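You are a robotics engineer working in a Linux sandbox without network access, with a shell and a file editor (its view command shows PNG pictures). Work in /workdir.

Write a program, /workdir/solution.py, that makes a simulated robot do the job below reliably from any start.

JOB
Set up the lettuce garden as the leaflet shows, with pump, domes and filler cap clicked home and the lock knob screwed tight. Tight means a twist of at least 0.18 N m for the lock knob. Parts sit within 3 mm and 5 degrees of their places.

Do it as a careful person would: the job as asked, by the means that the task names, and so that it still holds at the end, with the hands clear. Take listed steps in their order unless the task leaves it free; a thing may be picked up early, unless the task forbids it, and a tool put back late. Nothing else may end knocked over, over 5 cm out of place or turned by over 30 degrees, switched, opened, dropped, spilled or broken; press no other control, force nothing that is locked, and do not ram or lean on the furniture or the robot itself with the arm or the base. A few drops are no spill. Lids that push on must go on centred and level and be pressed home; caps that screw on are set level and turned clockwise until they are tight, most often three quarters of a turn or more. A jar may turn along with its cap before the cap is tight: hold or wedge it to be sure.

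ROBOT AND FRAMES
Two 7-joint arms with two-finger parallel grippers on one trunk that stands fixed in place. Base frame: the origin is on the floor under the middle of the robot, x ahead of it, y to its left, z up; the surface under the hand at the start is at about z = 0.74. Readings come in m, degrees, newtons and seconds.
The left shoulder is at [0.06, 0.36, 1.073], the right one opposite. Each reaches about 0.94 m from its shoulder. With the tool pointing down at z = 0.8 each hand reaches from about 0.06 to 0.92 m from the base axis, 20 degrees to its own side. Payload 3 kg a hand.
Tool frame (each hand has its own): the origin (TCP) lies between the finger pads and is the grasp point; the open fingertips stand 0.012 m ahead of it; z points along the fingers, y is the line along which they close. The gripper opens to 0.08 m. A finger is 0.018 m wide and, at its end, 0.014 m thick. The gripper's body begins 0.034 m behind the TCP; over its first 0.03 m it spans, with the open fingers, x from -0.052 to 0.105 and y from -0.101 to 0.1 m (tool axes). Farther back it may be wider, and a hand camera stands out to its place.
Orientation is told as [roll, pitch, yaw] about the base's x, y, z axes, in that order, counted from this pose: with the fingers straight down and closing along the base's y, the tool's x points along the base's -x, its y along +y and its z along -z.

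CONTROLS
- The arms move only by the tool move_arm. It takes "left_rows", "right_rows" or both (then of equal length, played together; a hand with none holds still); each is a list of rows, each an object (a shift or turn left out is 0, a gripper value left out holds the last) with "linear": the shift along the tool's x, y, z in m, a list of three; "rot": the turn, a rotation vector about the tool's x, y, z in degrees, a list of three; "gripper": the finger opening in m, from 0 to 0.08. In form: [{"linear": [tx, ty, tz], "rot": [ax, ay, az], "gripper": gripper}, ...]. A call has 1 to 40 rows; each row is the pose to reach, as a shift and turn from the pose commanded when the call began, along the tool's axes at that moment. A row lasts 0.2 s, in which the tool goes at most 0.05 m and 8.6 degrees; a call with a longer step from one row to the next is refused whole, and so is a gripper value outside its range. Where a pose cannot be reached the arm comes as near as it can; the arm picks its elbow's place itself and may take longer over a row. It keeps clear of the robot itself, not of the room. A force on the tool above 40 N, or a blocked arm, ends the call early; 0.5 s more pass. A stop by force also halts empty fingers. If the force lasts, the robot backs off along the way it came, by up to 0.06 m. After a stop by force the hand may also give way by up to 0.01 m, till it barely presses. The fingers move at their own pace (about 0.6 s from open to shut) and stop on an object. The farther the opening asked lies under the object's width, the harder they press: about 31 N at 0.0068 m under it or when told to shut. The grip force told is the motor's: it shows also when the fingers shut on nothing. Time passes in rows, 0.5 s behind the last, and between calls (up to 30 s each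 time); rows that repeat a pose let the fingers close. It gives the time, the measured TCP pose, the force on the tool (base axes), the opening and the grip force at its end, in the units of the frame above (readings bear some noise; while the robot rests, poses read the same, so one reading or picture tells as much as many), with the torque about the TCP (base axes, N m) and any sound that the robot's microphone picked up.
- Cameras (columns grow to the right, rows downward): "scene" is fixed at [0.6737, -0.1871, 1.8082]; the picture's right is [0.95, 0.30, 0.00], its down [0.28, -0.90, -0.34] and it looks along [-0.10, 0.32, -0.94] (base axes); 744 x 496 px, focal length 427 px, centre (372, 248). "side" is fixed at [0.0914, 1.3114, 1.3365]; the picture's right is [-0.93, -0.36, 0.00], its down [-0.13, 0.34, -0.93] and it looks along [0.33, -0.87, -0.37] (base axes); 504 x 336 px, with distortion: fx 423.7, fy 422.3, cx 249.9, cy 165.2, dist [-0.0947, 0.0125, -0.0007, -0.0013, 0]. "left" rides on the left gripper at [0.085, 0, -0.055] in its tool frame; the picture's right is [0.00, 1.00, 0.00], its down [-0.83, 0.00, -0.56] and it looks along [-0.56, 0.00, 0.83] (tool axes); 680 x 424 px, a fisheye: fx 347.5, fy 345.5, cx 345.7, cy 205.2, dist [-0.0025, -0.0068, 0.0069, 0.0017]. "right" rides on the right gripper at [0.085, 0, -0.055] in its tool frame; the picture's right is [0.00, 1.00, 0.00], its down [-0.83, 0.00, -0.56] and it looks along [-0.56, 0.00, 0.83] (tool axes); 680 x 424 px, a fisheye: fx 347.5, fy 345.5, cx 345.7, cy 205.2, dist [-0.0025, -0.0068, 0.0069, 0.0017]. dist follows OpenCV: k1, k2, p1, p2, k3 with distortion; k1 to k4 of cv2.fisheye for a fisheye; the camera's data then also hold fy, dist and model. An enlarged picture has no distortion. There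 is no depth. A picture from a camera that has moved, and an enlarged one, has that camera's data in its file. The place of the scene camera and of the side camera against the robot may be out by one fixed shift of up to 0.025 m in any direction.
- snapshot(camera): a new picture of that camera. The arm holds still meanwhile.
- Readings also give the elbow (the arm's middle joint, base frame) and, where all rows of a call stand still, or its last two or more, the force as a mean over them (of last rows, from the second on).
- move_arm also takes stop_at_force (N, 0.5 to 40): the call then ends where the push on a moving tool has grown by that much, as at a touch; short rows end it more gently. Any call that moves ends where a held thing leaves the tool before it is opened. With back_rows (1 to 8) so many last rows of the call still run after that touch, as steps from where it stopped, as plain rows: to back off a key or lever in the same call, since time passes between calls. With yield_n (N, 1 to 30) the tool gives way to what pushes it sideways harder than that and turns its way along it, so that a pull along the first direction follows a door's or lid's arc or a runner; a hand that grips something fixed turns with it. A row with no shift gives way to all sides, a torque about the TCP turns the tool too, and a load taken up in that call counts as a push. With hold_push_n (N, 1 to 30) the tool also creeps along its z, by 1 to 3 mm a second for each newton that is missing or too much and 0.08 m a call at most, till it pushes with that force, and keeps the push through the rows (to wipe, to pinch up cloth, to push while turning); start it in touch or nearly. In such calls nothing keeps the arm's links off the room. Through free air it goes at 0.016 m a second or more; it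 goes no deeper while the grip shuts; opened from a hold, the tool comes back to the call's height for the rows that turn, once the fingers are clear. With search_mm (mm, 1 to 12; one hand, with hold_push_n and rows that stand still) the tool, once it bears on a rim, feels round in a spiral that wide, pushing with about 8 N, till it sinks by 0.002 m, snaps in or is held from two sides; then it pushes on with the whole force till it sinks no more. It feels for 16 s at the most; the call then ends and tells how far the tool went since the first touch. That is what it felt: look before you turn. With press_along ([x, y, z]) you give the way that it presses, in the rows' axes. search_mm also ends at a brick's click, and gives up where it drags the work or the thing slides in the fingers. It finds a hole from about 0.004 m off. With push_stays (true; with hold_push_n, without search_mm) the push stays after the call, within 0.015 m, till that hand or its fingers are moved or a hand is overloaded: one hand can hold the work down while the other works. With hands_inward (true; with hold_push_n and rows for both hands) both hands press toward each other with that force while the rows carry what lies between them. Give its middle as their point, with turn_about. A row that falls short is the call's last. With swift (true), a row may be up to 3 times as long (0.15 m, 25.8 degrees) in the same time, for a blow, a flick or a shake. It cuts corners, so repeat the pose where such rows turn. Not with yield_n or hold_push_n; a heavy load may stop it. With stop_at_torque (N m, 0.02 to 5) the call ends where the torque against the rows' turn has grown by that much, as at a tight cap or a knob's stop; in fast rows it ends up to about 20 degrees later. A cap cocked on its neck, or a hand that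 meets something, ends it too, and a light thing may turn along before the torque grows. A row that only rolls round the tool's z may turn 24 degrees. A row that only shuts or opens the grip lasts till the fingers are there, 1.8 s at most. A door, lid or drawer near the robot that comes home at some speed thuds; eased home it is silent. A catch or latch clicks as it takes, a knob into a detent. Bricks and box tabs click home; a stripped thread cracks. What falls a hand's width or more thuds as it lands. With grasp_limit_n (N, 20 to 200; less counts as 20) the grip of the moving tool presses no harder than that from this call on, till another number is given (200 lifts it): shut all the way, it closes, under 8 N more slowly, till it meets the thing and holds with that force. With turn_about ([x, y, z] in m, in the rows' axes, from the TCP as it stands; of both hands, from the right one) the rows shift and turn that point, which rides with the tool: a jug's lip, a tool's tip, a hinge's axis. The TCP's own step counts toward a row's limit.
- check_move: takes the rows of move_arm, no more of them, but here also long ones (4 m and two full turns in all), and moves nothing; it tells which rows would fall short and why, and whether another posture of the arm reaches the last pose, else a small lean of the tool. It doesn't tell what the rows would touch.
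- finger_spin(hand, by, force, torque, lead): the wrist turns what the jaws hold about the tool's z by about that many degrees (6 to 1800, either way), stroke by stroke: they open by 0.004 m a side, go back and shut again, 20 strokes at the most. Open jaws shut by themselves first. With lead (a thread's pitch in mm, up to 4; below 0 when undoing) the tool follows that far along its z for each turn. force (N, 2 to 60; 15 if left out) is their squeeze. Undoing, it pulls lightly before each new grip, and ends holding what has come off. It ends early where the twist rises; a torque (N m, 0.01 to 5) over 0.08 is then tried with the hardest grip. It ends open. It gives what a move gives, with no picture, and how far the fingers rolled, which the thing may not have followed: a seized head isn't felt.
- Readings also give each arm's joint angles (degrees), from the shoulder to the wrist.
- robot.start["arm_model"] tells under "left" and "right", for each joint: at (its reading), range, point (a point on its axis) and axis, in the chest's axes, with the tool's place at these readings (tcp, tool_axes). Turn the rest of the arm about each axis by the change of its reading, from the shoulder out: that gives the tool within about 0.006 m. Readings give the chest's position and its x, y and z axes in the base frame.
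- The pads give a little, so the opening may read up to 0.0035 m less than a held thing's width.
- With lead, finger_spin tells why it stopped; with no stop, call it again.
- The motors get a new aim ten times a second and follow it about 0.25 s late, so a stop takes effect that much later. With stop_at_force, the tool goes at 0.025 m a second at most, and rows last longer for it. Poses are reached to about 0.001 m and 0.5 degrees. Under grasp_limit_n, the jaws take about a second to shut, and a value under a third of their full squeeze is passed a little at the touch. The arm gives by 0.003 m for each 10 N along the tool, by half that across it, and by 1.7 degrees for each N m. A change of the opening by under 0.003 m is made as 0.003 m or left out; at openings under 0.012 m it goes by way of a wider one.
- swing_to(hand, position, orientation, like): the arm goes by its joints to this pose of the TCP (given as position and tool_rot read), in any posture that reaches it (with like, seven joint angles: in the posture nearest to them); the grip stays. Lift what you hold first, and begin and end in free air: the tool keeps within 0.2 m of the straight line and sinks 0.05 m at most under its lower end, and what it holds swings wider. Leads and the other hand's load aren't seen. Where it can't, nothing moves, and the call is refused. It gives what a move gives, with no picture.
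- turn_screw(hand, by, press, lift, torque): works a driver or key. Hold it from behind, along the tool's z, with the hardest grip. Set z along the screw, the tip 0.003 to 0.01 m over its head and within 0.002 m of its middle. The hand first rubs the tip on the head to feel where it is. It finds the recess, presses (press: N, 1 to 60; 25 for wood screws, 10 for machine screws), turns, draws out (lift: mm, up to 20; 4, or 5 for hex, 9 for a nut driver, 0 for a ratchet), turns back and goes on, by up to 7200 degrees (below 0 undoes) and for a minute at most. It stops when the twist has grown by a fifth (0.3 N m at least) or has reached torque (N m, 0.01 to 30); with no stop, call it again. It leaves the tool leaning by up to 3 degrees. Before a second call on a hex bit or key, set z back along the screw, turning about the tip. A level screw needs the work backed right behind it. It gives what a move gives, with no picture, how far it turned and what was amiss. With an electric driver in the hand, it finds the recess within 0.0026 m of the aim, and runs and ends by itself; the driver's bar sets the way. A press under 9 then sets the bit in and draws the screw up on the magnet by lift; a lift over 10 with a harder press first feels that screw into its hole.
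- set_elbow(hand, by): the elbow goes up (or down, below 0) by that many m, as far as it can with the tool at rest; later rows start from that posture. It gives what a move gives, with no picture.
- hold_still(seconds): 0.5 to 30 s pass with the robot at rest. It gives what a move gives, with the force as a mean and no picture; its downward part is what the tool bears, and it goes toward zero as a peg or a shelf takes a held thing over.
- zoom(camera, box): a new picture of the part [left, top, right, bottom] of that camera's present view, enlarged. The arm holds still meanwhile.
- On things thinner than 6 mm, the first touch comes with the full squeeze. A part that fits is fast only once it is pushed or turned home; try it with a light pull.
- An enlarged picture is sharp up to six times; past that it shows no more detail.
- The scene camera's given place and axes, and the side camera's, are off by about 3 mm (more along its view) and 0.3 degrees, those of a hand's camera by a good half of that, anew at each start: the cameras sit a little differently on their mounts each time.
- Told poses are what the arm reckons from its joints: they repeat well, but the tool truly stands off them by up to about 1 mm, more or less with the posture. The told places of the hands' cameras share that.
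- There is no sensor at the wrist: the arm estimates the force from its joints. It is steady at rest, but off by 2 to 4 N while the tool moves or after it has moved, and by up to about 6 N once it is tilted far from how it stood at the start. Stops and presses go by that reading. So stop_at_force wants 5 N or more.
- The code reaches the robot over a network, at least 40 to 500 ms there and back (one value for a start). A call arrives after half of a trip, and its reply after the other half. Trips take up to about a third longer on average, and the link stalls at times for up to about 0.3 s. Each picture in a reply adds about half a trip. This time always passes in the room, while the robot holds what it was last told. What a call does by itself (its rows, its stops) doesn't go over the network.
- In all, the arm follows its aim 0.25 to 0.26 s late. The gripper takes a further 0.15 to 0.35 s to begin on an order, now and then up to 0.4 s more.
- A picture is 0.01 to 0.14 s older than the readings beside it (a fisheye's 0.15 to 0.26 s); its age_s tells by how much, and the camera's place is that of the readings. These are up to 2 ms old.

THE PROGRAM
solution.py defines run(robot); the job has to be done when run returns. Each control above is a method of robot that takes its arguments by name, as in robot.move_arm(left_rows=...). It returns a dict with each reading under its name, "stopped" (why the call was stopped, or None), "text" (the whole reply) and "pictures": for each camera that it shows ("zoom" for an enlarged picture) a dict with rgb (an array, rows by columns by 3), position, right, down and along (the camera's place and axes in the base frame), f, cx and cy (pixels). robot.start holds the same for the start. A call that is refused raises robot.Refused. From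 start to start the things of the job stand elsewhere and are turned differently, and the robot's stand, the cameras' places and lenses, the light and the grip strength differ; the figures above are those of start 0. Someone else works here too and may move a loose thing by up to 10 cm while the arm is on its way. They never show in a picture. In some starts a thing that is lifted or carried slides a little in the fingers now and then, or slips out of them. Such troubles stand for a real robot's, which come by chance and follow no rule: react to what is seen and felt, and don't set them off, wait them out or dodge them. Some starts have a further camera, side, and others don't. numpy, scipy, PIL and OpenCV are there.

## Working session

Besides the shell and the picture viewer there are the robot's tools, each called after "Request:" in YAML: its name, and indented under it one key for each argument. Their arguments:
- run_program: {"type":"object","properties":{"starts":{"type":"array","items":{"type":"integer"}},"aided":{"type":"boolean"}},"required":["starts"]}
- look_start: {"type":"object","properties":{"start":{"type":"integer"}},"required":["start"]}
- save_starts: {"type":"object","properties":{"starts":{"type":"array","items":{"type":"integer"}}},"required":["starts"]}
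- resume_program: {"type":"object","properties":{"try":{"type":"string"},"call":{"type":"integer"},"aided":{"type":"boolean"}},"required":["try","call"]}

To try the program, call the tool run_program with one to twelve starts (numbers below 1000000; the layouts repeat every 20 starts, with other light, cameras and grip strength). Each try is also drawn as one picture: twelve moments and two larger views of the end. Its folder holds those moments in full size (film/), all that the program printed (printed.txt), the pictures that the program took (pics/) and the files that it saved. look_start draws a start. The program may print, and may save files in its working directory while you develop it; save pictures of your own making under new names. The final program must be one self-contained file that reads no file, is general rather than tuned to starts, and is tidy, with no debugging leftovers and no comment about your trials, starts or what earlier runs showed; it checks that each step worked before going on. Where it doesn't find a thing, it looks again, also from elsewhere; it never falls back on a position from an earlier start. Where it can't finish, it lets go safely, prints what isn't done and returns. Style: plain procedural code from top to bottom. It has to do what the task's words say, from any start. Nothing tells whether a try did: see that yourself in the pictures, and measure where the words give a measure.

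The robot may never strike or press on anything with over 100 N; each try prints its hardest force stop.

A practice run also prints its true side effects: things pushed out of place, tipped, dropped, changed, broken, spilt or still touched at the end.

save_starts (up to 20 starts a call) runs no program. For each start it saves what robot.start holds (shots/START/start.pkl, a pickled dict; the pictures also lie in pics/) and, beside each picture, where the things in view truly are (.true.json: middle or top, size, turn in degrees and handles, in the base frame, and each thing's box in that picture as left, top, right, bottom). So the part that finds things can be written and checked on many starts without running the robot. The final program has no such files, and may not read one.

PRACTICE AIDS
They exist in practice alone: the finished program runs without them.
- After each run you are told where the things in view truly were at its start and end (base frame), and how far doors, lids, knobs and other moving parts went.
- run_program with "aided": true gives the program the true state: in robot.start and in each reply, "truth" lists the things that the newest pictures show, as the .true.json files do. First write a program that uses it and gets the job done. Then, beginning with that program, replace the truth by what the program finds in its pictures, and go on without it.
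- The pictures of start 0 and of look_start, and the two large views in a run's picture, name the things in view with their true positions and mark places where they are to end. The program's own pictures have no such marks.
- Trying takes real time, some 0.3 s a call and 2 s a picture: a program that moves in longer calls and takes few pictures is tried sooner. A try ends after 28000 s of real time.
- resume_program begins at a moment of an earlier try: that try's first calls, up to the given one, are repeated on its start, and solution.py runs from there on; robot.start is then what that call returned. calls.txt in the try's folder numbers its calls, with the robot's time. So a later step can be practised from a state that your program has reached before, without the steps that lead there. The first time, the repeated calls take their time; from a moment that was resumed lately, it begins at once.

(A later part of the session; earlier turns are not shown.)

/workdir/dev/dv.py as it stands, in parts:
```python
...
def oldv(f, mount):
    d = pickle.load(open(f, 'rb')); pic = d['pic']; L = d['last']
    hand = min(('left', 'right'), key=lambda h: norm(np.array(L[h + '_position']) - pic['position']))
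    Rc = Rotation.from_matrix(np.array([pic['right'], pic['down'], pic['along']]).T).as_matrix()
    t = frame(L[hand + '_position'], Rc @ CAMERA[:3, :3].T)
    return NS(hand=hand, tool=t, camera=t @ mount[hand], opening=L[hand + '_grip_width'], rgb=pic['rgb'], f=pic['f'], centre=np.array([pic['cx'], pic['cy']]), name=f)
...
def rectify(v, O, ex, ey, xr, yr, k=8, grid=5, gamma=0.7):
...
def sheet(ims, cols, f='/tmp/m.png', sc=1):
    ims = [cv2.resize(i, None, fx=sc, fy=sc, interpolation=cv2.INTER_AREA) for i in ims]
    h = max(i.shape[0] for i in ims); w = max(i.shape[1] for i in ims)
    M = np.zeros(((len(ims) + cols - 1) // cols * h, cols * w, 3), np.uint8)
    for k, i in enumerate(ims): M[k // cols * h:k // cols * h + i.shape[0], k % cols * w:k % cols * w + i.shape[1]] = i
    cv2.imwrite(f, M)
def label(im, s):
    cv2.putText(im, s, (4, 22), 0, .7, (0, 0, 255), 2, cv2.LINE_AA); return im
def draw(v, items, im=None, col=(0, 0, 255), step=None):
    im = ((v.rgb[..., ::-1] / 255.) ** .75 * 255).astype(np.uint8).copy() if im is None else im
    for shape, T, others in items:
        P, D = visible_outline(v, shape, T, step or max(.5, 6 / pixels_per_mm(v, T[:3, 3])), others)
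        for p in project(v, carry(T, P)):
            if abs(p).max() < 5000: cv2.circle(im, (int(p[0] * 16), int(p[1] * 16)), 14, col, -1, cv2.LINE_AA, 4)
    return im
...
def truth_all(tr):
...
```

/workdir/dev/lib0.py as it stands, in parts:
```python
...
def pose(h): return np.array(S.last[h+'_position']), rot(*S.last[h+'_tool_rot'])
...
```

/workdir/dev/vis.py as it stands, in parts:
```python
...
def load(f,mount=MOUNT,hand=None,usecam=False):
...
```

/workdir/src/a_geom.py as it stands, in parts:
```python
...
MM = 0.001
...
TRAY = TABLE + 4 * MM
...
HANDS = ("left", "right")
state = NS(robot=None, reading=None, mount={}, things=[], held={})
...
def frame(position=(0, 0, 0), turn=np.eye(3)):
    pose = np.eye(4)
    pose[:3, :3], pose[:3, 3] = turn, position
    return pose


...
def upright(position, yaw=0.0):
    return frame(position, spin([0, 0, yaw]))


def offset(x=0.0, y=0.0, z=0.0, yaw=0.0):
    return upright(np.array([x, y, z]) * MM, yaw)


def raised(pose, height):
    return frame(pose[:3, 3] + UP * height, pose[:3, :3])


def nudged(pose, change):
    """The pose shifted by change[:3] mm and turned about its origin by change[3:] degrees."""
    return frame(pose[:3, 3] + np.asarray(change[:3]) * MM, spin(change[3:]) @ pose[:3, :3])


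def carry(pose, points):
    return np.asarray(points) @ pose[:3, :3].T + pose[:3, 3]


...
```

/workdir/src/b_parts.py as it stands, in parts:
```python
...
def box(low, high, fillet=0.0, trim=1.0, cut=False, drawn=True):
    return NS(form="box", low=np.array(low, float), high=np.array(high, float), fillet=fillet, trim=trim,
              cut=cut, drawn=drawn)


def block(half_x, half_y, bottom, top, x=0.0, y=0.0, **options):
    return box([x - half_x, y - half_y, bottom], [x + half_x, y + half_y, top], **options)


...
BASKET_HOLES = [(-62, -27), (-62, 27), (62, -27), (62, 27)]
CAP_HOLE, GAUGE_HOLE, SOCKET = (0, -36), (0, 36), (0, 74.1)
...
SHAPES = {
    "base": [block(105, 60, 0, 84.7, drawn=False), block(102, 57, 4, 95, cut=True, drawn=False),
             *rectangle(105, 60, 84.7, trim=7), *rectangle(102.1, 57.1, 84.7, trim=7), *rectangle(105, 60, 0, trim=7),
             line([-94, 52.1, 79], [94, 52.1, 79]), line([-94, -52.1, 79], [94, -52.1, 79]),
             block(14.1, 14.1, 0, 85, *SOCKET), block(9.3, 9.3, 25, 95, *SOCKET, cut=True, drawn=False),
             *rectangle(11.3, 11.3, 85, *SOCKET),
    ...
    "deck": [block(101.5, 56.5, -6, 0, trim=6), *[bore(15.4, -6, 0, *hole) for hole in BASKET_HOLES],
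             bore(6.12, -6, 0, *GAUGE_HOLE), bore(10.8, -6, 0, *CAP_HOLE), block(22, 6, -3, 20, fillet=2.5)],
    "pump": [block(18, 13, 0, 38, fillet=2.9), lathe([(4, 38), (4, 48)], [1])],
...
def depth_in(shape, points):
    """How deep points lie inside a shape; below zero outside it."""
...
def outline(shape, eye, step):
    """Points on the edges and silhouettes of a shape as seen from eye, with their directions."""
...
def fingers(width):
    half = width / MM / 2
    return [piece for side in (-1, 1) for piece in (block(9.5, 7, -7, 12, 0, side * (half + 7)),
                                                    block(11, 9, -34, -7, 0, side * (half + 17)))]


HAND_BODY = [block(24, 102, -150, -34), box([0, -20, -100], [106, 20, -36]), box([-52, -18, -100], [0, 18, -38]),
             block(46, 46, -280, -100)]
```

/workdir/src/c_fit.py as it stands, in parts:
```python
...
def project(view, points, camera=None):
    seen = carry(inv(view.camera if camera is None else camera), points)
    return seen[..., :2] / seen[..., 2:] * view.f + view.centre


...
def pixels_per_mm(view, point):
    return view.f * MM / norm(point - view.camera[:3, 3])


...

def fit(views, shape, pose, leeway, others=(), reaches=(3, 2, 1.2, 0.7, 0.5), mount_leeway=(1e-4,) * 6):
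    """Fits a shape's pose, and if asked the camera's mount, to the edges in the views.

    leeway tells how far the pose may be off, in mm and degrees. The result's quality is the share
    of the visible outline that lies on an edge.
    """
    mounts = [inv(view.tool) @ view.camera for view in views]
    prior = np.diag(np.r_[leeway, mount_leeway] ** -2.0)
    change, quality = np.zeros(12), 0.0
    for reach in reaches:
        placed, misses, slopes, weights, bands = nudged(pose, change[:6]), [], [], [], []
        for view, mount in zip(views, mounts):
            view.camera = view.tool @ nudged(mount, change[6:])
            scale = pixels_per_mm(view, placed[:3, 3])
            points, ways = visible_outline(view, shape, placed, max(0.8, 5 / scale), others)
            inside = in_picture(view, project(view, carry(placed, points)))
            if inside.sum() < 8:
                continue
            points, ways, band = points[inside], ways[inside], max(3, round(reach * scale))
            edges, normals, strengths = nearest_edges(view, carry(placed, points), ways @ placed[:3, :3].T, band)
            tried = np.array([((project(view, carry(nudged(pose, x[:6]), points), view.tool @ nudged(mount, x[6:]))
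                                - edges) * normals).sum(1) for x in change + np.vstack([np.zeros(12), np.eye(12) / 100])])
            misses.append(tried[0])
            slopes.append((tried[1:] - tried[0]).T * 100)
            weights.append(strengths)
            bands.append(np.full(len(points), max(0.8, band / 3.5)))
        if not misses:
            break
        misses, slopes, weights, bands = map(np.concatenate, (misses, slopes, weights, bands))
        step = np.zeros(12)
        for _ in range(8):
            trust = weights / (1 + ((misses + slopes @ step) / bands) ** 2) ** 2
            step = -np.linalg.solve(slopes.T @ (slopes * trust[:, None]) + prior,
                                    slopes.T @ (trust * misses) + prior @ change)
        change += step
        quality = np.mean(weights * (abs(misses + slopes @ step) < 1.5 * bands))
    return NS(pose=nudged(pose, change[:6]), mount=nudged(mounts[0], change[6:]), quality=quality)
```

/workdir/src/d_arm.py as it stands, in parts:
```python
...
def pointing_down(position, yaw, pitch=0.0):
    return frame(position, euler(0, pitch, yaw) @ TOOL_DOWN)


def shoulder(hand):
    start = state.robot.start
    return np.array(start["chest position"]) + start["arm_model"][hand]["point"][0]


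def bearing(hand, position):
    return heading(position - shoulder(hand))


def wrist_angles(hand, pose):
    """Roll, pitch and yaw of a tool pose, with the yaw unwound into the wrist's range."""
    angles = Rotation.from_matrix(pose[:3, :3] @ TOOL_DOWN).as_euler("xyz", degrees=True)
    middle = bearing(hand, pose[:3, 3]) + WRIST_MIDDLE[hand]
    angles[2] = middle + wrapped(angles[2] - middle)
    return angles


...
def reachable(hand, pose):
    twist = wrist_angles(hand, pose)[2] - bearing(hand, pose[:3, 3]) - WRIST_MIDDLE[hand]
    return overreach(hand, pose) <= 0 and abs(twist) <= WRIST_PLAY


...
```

```bash
cd /workdir; cat > /tmp/lay.py <<'E'
exec(open('/workdir/dev/dv.py').read())
import json
ims=[]
for s in range(20):
    st=pickle.load(open(f'shots/{s}/start.pkl','rb')); p=st['pictures']['scene']
    R=np.array([p['right'],p['down'],p['along']]).T
    v=NS(camera=frame(p['position'],R),f=p['f'],centre=np.array([p['cx'],p['cy']]),rgb=p['rgb'])
    im=rectify(v,[0,0,.745],[0,-1,0],[1,0,0],(-650,550),(300,1100),k=.4,grid=100,gamma=.9)
    ims.append(label(im,str(s)))
sheet(ims,4,'/tmp/m.png')
E
python /tmp/lay.py
```

```text
(no output)
```

View /tmp/m.png

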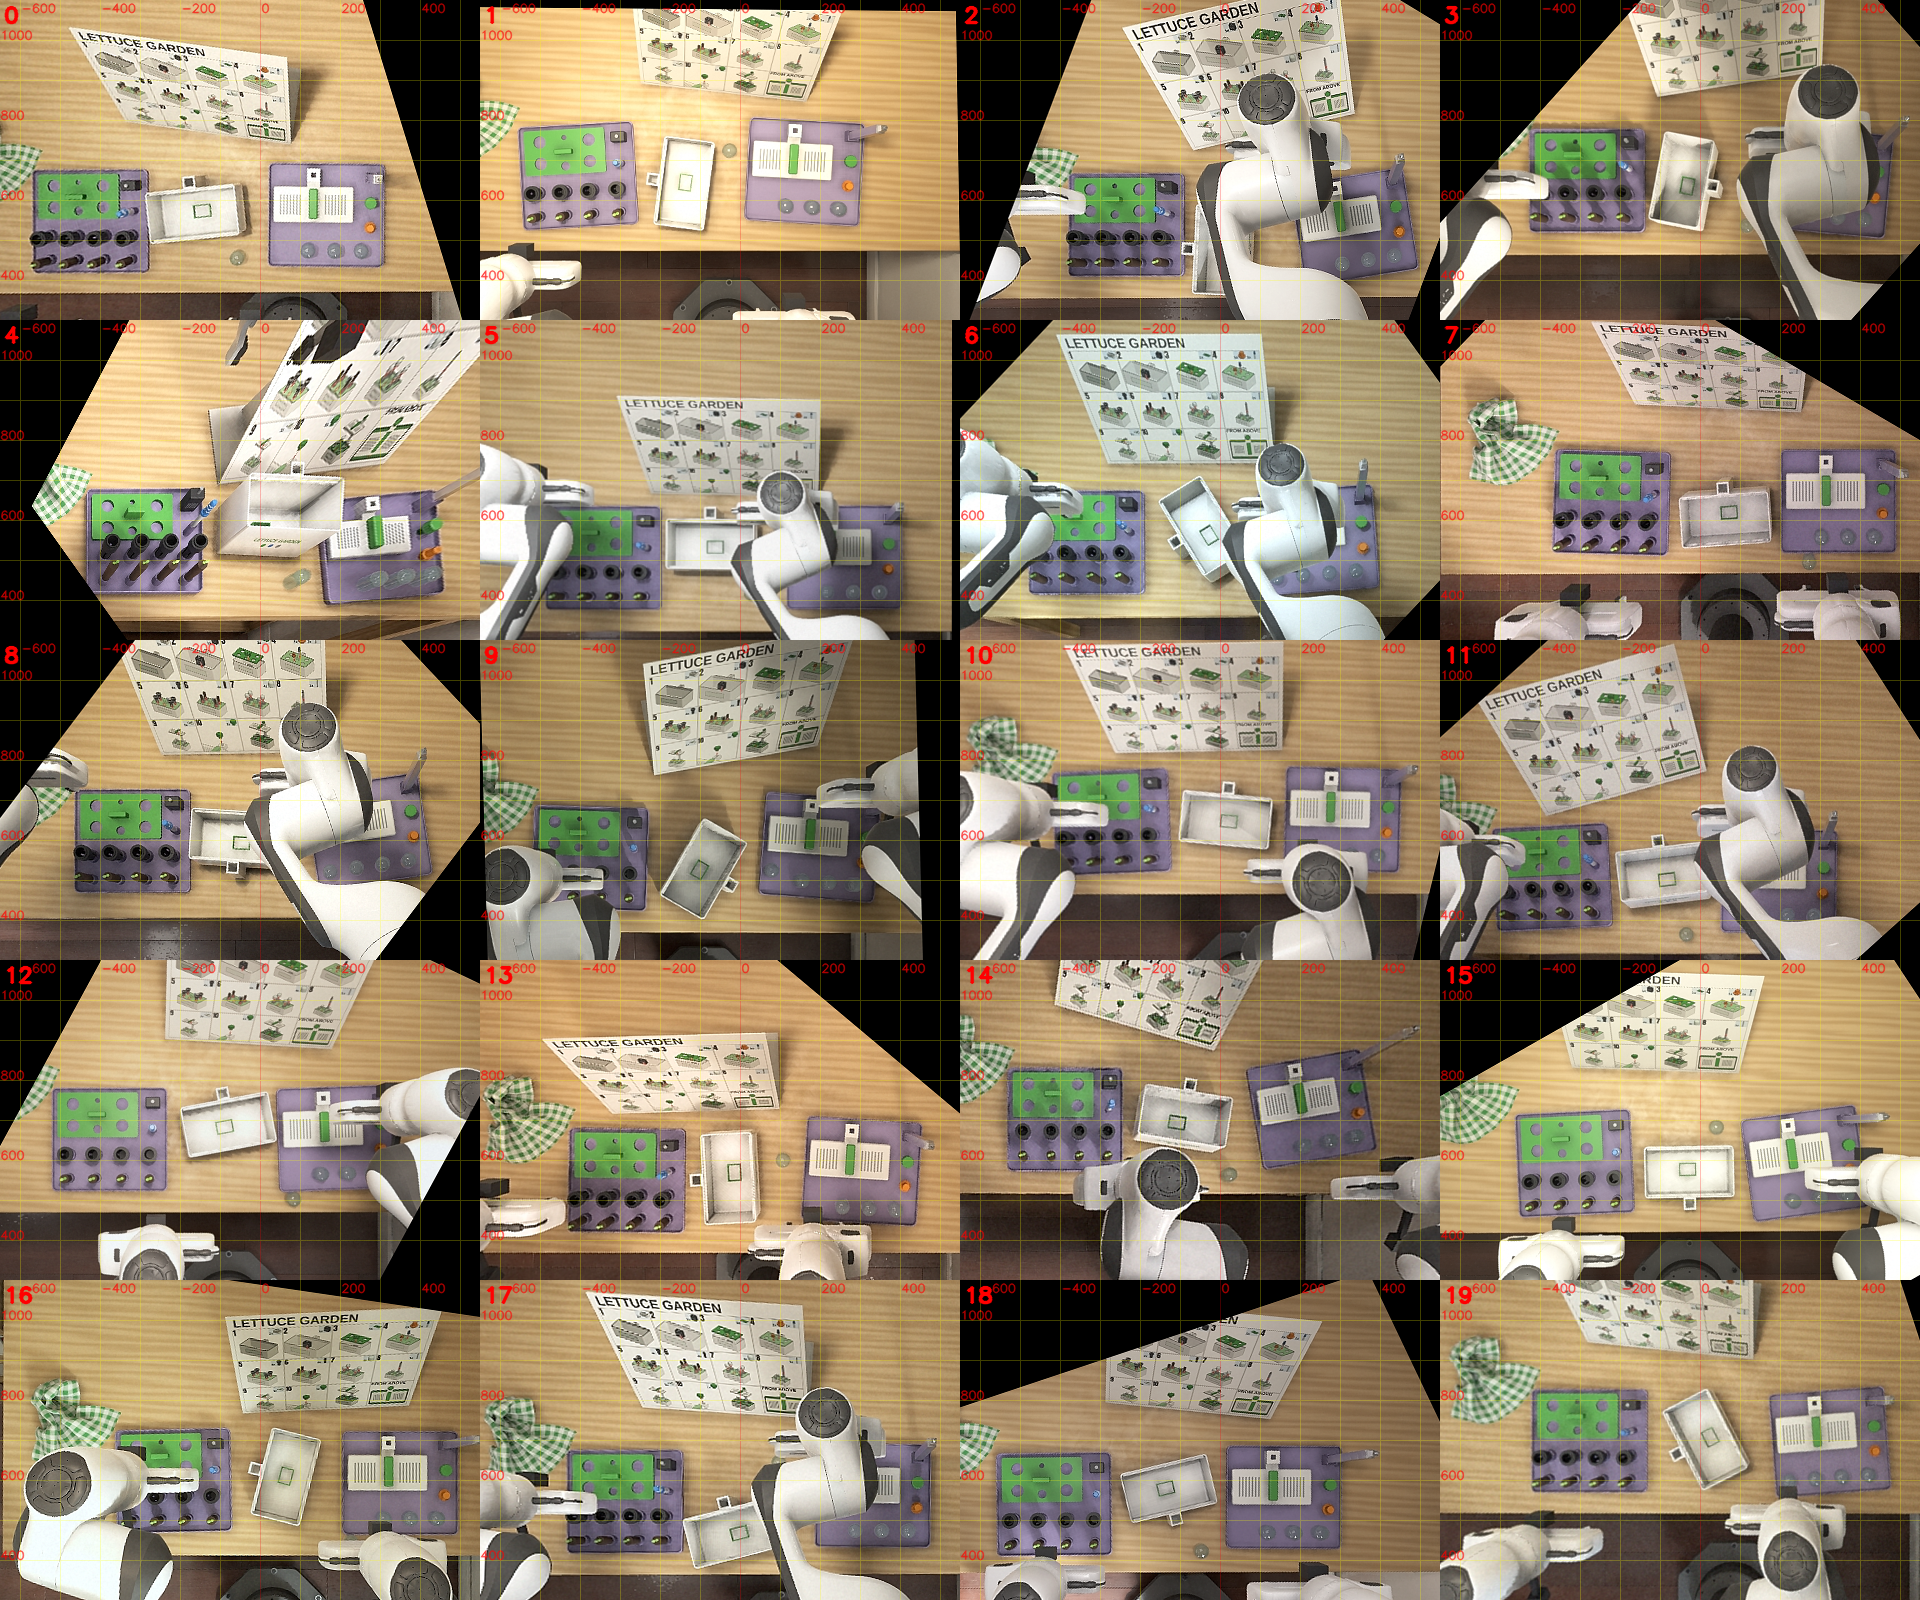

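```bash
cd /workdir; cat > /tmp/dh.py <<'E'
exec(open('/workdir/dev/dv.py').read())
M=pickle.load(open('runs/010_start4/mounts.pkl','rb'))
tr=truth_all(pickle.load(open('runs/010_start4/truth.pkl','rb')))
D=[p for n,p in tr if n=='deck'][0]
V=[oldv(f'runs/010_start4/deck_left_{i}.pkl',M) for i in range(5)]
r=fit(V,SHAPES['deck'][:-1],D,[2,2,1,.3,.3,1]); print(r.quality,r.pose[:3,3]); D=r.pose
ims=[]
for v in V:
    im=draw(v,[(SHAPES['deck'],D,())]); c=project(v,carry(D,[0,0,.008])).astype(int); k=int(45*pixels_per_mm(v,D[:3,3]))
    im=cv2.getRectSubPix(im,(2*k,2*k),(float(c[0]),float(c[1]))); ims.append(cv2.resize(im,(480,480),interpolation=cv2.INTER_CUBIC))
sheet(ims,3)
E
python /tmp/dh.py
```

```text
0.9272253 [0.61 0.31 0.75]
```

View /tmp/m.png

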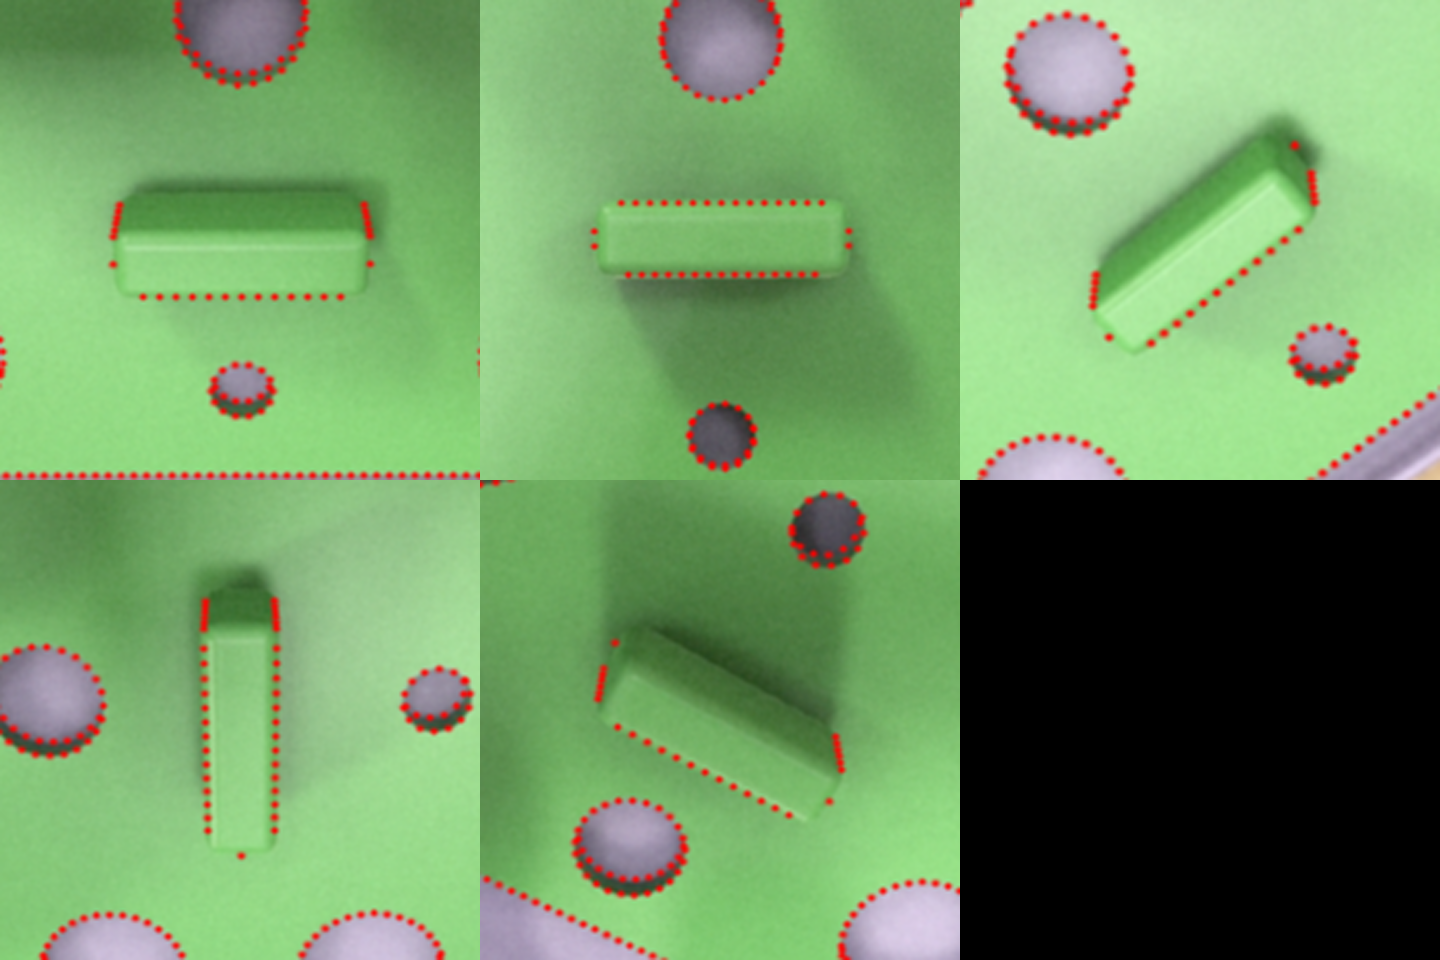

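```bash
cd /workdir; python - <<'E'
import re
p='src/b_parts.py'; s=open(p).read()
s=s.replace("block(22, 6, -3, 20, fillet=2.5)","block(21.7, 6, -3, 20, fillet=2.5)")
open(p,'w').write(s)
p='src/c_fit.py'; s=open(p).read()
s=s.replace('''def fit(views, shape, pose, leeway, others=(), reaches=(3, 2, 1.2, 0.7, 0.5), mount_leeway=(1e-4,) * 6):
    """Fits a shape's pose, and if asked the camera's mount, to the edges in the views.

    leeway tells how far the pose may be off, in mm and degrees. The result's quality is the share
    of the visible outline that lies on an edge.
    """
''','''def fit(views, shape, pose, leeway, others=(), reaches=(3, 2, 1.2, 0.7, 0.5), about=None, mount_leeway=(1e-4,) * 6):
    """Fits a shape's pose, and if asked the camera's mount, to the edges in the views.

    leeway tells how far the pose may be off, in mm along and degrees round the axes of about. The
    result's quality is the share of the visible outline that lies on an edge.
    """
    def changed(by):
        return about @ nudged(np.eye(4), by[:6]) @ inv(about) @ pose

    about = frame(pose[:3, 3]) if about is None else about
''')
s=s.replace("nudged(pose, change[:6]), [], [], [], []","changed(change), [], [], [], []")
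s=s.replace("carry(nudged(pose, x[:6]), points)","carry(changed(x), points)")
s=s.replace("NS(pose=nudged(pose, change[:6]), mount","NS(pose=changed(change), mount")
open(p,'w').write(s)
E
cat > src/f_plan.py <<'E'

# ---------------------------------------------------------------- planning

def handling(grip, width, entry, push, squeeze=30, yaws=range(0, 360, 15), symmetry=15, leans=(0, 12, -12, 24, -24),
             short=0.0):
    """How a part is handled, in mm, newtons and degrees.

    grip is where the fingers take it and width how wide it is there. entry is how far it travels from the rim of
    its place to its seat, and short how much of that it slides by itself because the fingers cannot follow.
    """
    return NS(grip=np.array(grip) * MM, width=width * MM, entry=entry * MM, push=push, squeeze=squeeze, yaws=yaws,
              symmetry=symmetry, leans=leans, short=short * MM)


HANDLING = {
    "pump": handling((0, 0, 50.8), 8, 10, 25, squeeze=60, symmetry=360, leans=(0,)),
    "deck": handling((0, 0, 16), 43.5, 6, 8, squeeze=60, yaws=(90, 270), symmetry=360, leans=(0, 10, 20)),
    "cap": handling((0, 0, 23.5), 16, 7, 22, squeeze=50),
    "gauge": handling((0, 0, 74), 14, 55, 6),
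    "basket": handling((0, 0, 54.5), 38, 40, 6),
    "plug": handling((0, 0, 60), 22.5, 53, 0, squeeze=20, short=7),
    "dome": handling((0, 0, 24), 36.3, 3, 18, squeeze=25),
    "post": handling((0, 0, 201), 18, 60, 10, squeeze=60, yaws=range(0, 360, 90), symmetry=90, leans=(0, 12, 24, 33)),
    "hood": handling((0, -71.3, 26), 22, 30.5, 8, squeeze=60, yaws=(270,), symmetry=360, leans=(0, 10, 20)),
    "knob": handling((0, 0, 23), 29.6, 11, 5, leans=(0,)),
}
PARKING = {"left": [0.38, 0.42, 1.13], "right": [0.38, -0.38, 1.13]}
GAPE = 14 * MM
EYES = [np.array([x, y, 1]) * 1000.0 for x in (-1, 1) for y in (-1, 1)]
HULLS = {kind: np.unique(np.vstack([outline(shape, eye, 6)[0] for eye in EYES]).round(), axis=0) * MM
         for kind, shape in SHAPES.items()}
HAND_CORNERS = np.array([[x, y, piece.high[2]] for piece in HAND_BODY for x in (piece.low[0], piece.high[0])
                         for y in (piece.low[1], piece.high[1])]) * MM
FOREARM = [box([-50, -120, -65], [250, 120, 300])]


def all_but(*left_out):
    return [thing for thing in state.things if not any(thing is each for each in left_out)]


def obstacles(*left_out):
    return np.vstack([carry(thing.pose, HULLS[thing.kind]) for thing in all_but(*left_out)])


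def room(shape, pose, points):
    """The distance from a shape to the nearest of the points, in mm."""
    return -depth_in(shape, carry(inv(pose), points) / MM).max(initial=-100)


def clearance(hand, pose, width, points):
    """The room round the fingers, the hand and the forearm at a tool pose, in mm."""
    points = points[norm(points - pose[:3, 3], axis=1) < 0.4]
    wrist = upright(carry(pose, [0, 0, -0.207]), bearing(hand, pose[:3, 3]) + 180)
    return min(room(HAND_BODY + fingers(width), pose, points), room(FOREARM, wrist, points),
               (carry(pose, HAND_CORNERS)[:, 2].min() - TRAY - 8 * MM) / MM)


def grip_pose(kind, pose, yaw, lean):
    return pose @ pointing_down(HANDLING[kind].grip, yaw, lean)


def effort(hand, pose, headroom, width, points):
    """How awkward a tool pose is; infinite if it or the way up from it is out of reach, or if it has no room."""
    if not (reachable(hand, pose) and reachable(hand, raised(pose, headroom))):
        return np.inf
    free = clearance(hand, pose, width, points)
    if free < 1:
        return np.inf
    forward = carry(pose, HAND_CORNERS)[:, 0].max() - pose[0, 3]
    return 100 / min(free, 25) + 40 * forward + 30 * abs(pose[1, 3] - shoulder(hand)[1])


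def best_way(thing, goal, hands=HANDS):
    """The easiest way for one hand to take a thing from where it stands to the goal pose, or None."""
    kind, how, points = thing.kind, HANDLING[thing.kind], obstacles(thing)
    best = None
    for hand in hands:
        for lean in how.leans:
            if best and best.effort < abs(lean) + 20:
                continue
            ends = []
            for pose, headroom, width in ((thing.pose, 0.1, how.width + GAPE), (goal, how.entry + 0.03, how.width + GAPE / 2)):
                poses = {yaw: grip_pose(kind, pose, yaw, lean) for yaw in how.yaws}
                ends.append([(yaw, effort(hand, at, headroom, width, points), wrist_angles(hand, at)[2])
                             for yaw, at in poses.items()])
            for yaw, taking, first in ends[0]:
                for last_yaw, setting, last in ends[1]:
                    total = taking + setting + abs(lean) + abs(last - first) / 40
                    if (yaw - last_yaw) % how.symmetry == 0 and total < (best.effort if best else np.inf):
                        best = NS(hand=hand, yaw=yaw, lean=lean, turn=last_yaw - yaw, effort=total)
    return best
E
cat > dev/t_plan.py <<'E'
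exec(open('/workdir/dev/dv.py').read())
import json
STEPS=[('pump',offset(0,0,4)),('deck',offset(0,0,85)),('cap',offset(*CAP_HOLE,78)),('gauge',offset(*GAUGE_HOLE,30))]+[(k,offset(*h,z)) for k,z in (('basket',45),('plug',54),('dome',97)) for h in BASKET_HOLES]+[('post',offset(*SOCKET,25)),('hood',offset(*SOCKET,225)),('knob',offset(*SOCKET,244))]
for s in range(20):
    st=pickle.load(open(f'shots/{s}/start.pkl','rb')); state.robot=NS(start=st)
    tr=[t for f in glob.glob(f'shots/{s}/pics/*.true.json') for t in json.load(open(f))['things']]
    try: T=truth_all(tr)
    except Exception as e: print(s,'no truth',e); continue
    state.things=[NS(kind=k,pose=p,seat=None) for k,p in T]
    B=[t for t in state.things if t.kind=='base']
    if not B: print(s,'no base'); continue
    B=B[0].pose; out=[]; t0=time.time()
    for k,seat in STEPS:
        c=[t for t in state.things if t.kind==k and t.seat is None]
        if not c: out.append(k[:2]+'?'); continue
        ws=[(best_way(t,B@seat),t) for t in c]; ws=[x for x in ws if x[0]]
        if not ws: out.append(k+':NONE'); t=c[0]
        else:
            w,t=min(ws,key=lambda x:x[0].effort); out.append(f"{k[:2]}{w.hand[0].upper()}{w.lean or ''}/{w.effort:.0f}")
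        t.pose=B@seat; t.seat=seat
    print(s,' '.join(out),'%.0fs'%(time.time()-t0),flush=True)
E
OMP_NUM_THREADS=1 python dev/t_plan.py
```

```text
0 puL/48 deL/26 caR/49 gaL/28 baL/41 baL/41 baL/46 baL/45 plL/66 plL/66 plL/72 plL/72 doL/35 doL/40 doR/38 doR/37 poR12/46 hoL/37 knob:NONE 19s
1 puL/50 deL/28 caR/48 gaL/31 baL/45 baL/45 baL/48 baL/46 plL/68 plL/68 plL/70 plL/69 doR/39 doL/41 doR/39 doR-12/125 poR33/67 hoL10/49 knob:NONE 24s
2 puL/61 deL/33 caR/44 gaL/41 baL/50 baL/50 baL/54 baL/57 plL/73 plL/74 plL/78 plL/79 doR/31 doR/33 doR/32 doR-12/56 poR/27 hood:NONE knR/34 31s
3 puL/64 deL10/40 caR/47 gaL/40 baL/47 baL/49 baL/49 baL/58 plL/71 plL/73 plL/72 plL/76 doR/34 doR/32 doR/35 doR/38 poR/25 hoR/32 knR/31 26s
4 puL/57 deL/29 caR/44 gaL/37 baL/45 baL/45 baL/51 baL/51 plL/70 plL/71 plL/77 plL/76 doR/34 doR/32 doR/29 doR/41 poR/24 hoR/30 knR/30 31s
5 puL/53 deL/26 caR/44 gaL/33 baL/43 baL/41 baL/48 baL/48 plL/68 plL/68 plL/73 plL/73 doR/35 doR/37 doR/32 doR/50 poR/25 hoR/33 knR/30 32s
6 puL/56 deL/29 caR/43 gaL/35 baL/48 baL/47 baL/48 baL/47 plL/72 plL/71 plL/72 plL/70 doR/31 doR/35 doR/37 doR/39 poR/28 hoR/39 knR/31 32s
7 puL/60 deL/33 caR/43 gaL/41 baL/47 baL/49 baL/55 baR/58 plL/72 plL/74 plL/80 plR/81 doR/31 doR/32 doR/27 doR/27 poR/24 hoR/27 knR/29 28s
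8 puL/58 deL/28 caR/44 gaL/35 baL/46 baL/45 baL/45 baL/49 plL/72 plL/71 plL/70 plL/70 doR/31 doR/33 doR/38 doR/38 poR/25 hoR/35 knR/30 30s
9 puL/54 deL/31 caR/48 gaL/34 baL/45 baL/47 baL/44 baL/46 plL/69 plL/71 plL/68 plL/69 doR/37 doR/38 doL/40 doL/46 poR/27 hoR/39 knR/31 31s
10 puL/57 deL/30 caR/43 gaL/38 baL/45 baL/46 baL/52 baL/54 plL/70 plL/72 plL/77 plL/78 doR/34 doR/34 doR/29 doR-12/98 poR/24 hoR/29 knR/29 31s
11 puL/52 deL/26 caR/46 gaL/31 baL/43 baL/43 baL/45 baL/52 plL/68 plL/68 plL/72 plL/72 doL/34 doR/38 doR/36 doR/36 poR/27 hoR/36 knR/32 29s
12 puL/51 deL/26 caR/47 gaL/30 baL/42 baL/42 baL/47 baL/45 plL/67 plL/67 plL/72 plL/72 doL/37 doL/42 doR/35 doR/34 poR24/55 hoR10/46 knob:NONE 22s
13 puL/58 deL/31 caR/43 gaL/39 baL/49 baL/48 baL/52 baL/52 plL/73 plL/72 plL/75 plL/74 doR/33 doR/34 doR/33 doR/46 poR/28 hood:NONE knR/35 32s
14 puL/51 deL/26 caR/46 gaL/31 baL/41 baL/43 baL/45 baL/47 plL/67 plL/67 plL/72 plL/72 doL/36 doL-12/55 doR/33 doR/32 poR33/62 hoR10/45 knob:NONE 18s
15 puL/58 deL/29 caR/43 gaL/34 baL/47 baL/45 baL/45 baL/53 plL/72 plL/72 plL/71 plL/72 doR/31 doR/33 doR/36 doL-12/77 poR/25 hoR/35 knR/29 27s
16 puL/62 deL/34 caR/43 gaL/42 baL/51 baL/51 baL/56 baL/57 plL/74 plL/75 plL/79 plL/78 doR/30 doR/31 doR/29 doR/33 poR/27 hood:NONE knR/33 25s
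17 puL/56 deL/29 caR/44 gaL/36 baL/45 baL/45 baL/51 baL/52 plL/71 plL/71 plL/77 plL/79 doR/33 doR/32 doR/29 doR/35 poR/27 hoR/29 knR/31 26s
18 puL/55 deL/29 caR/49 gaL/29 baL/44 baL/43 baL/43 baL/42 plL/70 plL/68 plL/68 plL/68 doL/35 doR/37 doL/40 doL/39 poR/30 hoR/41 knR/35 23s
19 puL/58 deL/32 caR/43 gaL/39 baL/50 baL/49 baL12/62 baL/50 plL/74 plL/73 plL-12/115 plL/73 doR/30 doR/30 doR-12/46 doR-12/48 poR/27 hoR/35 knR/32 21s
```

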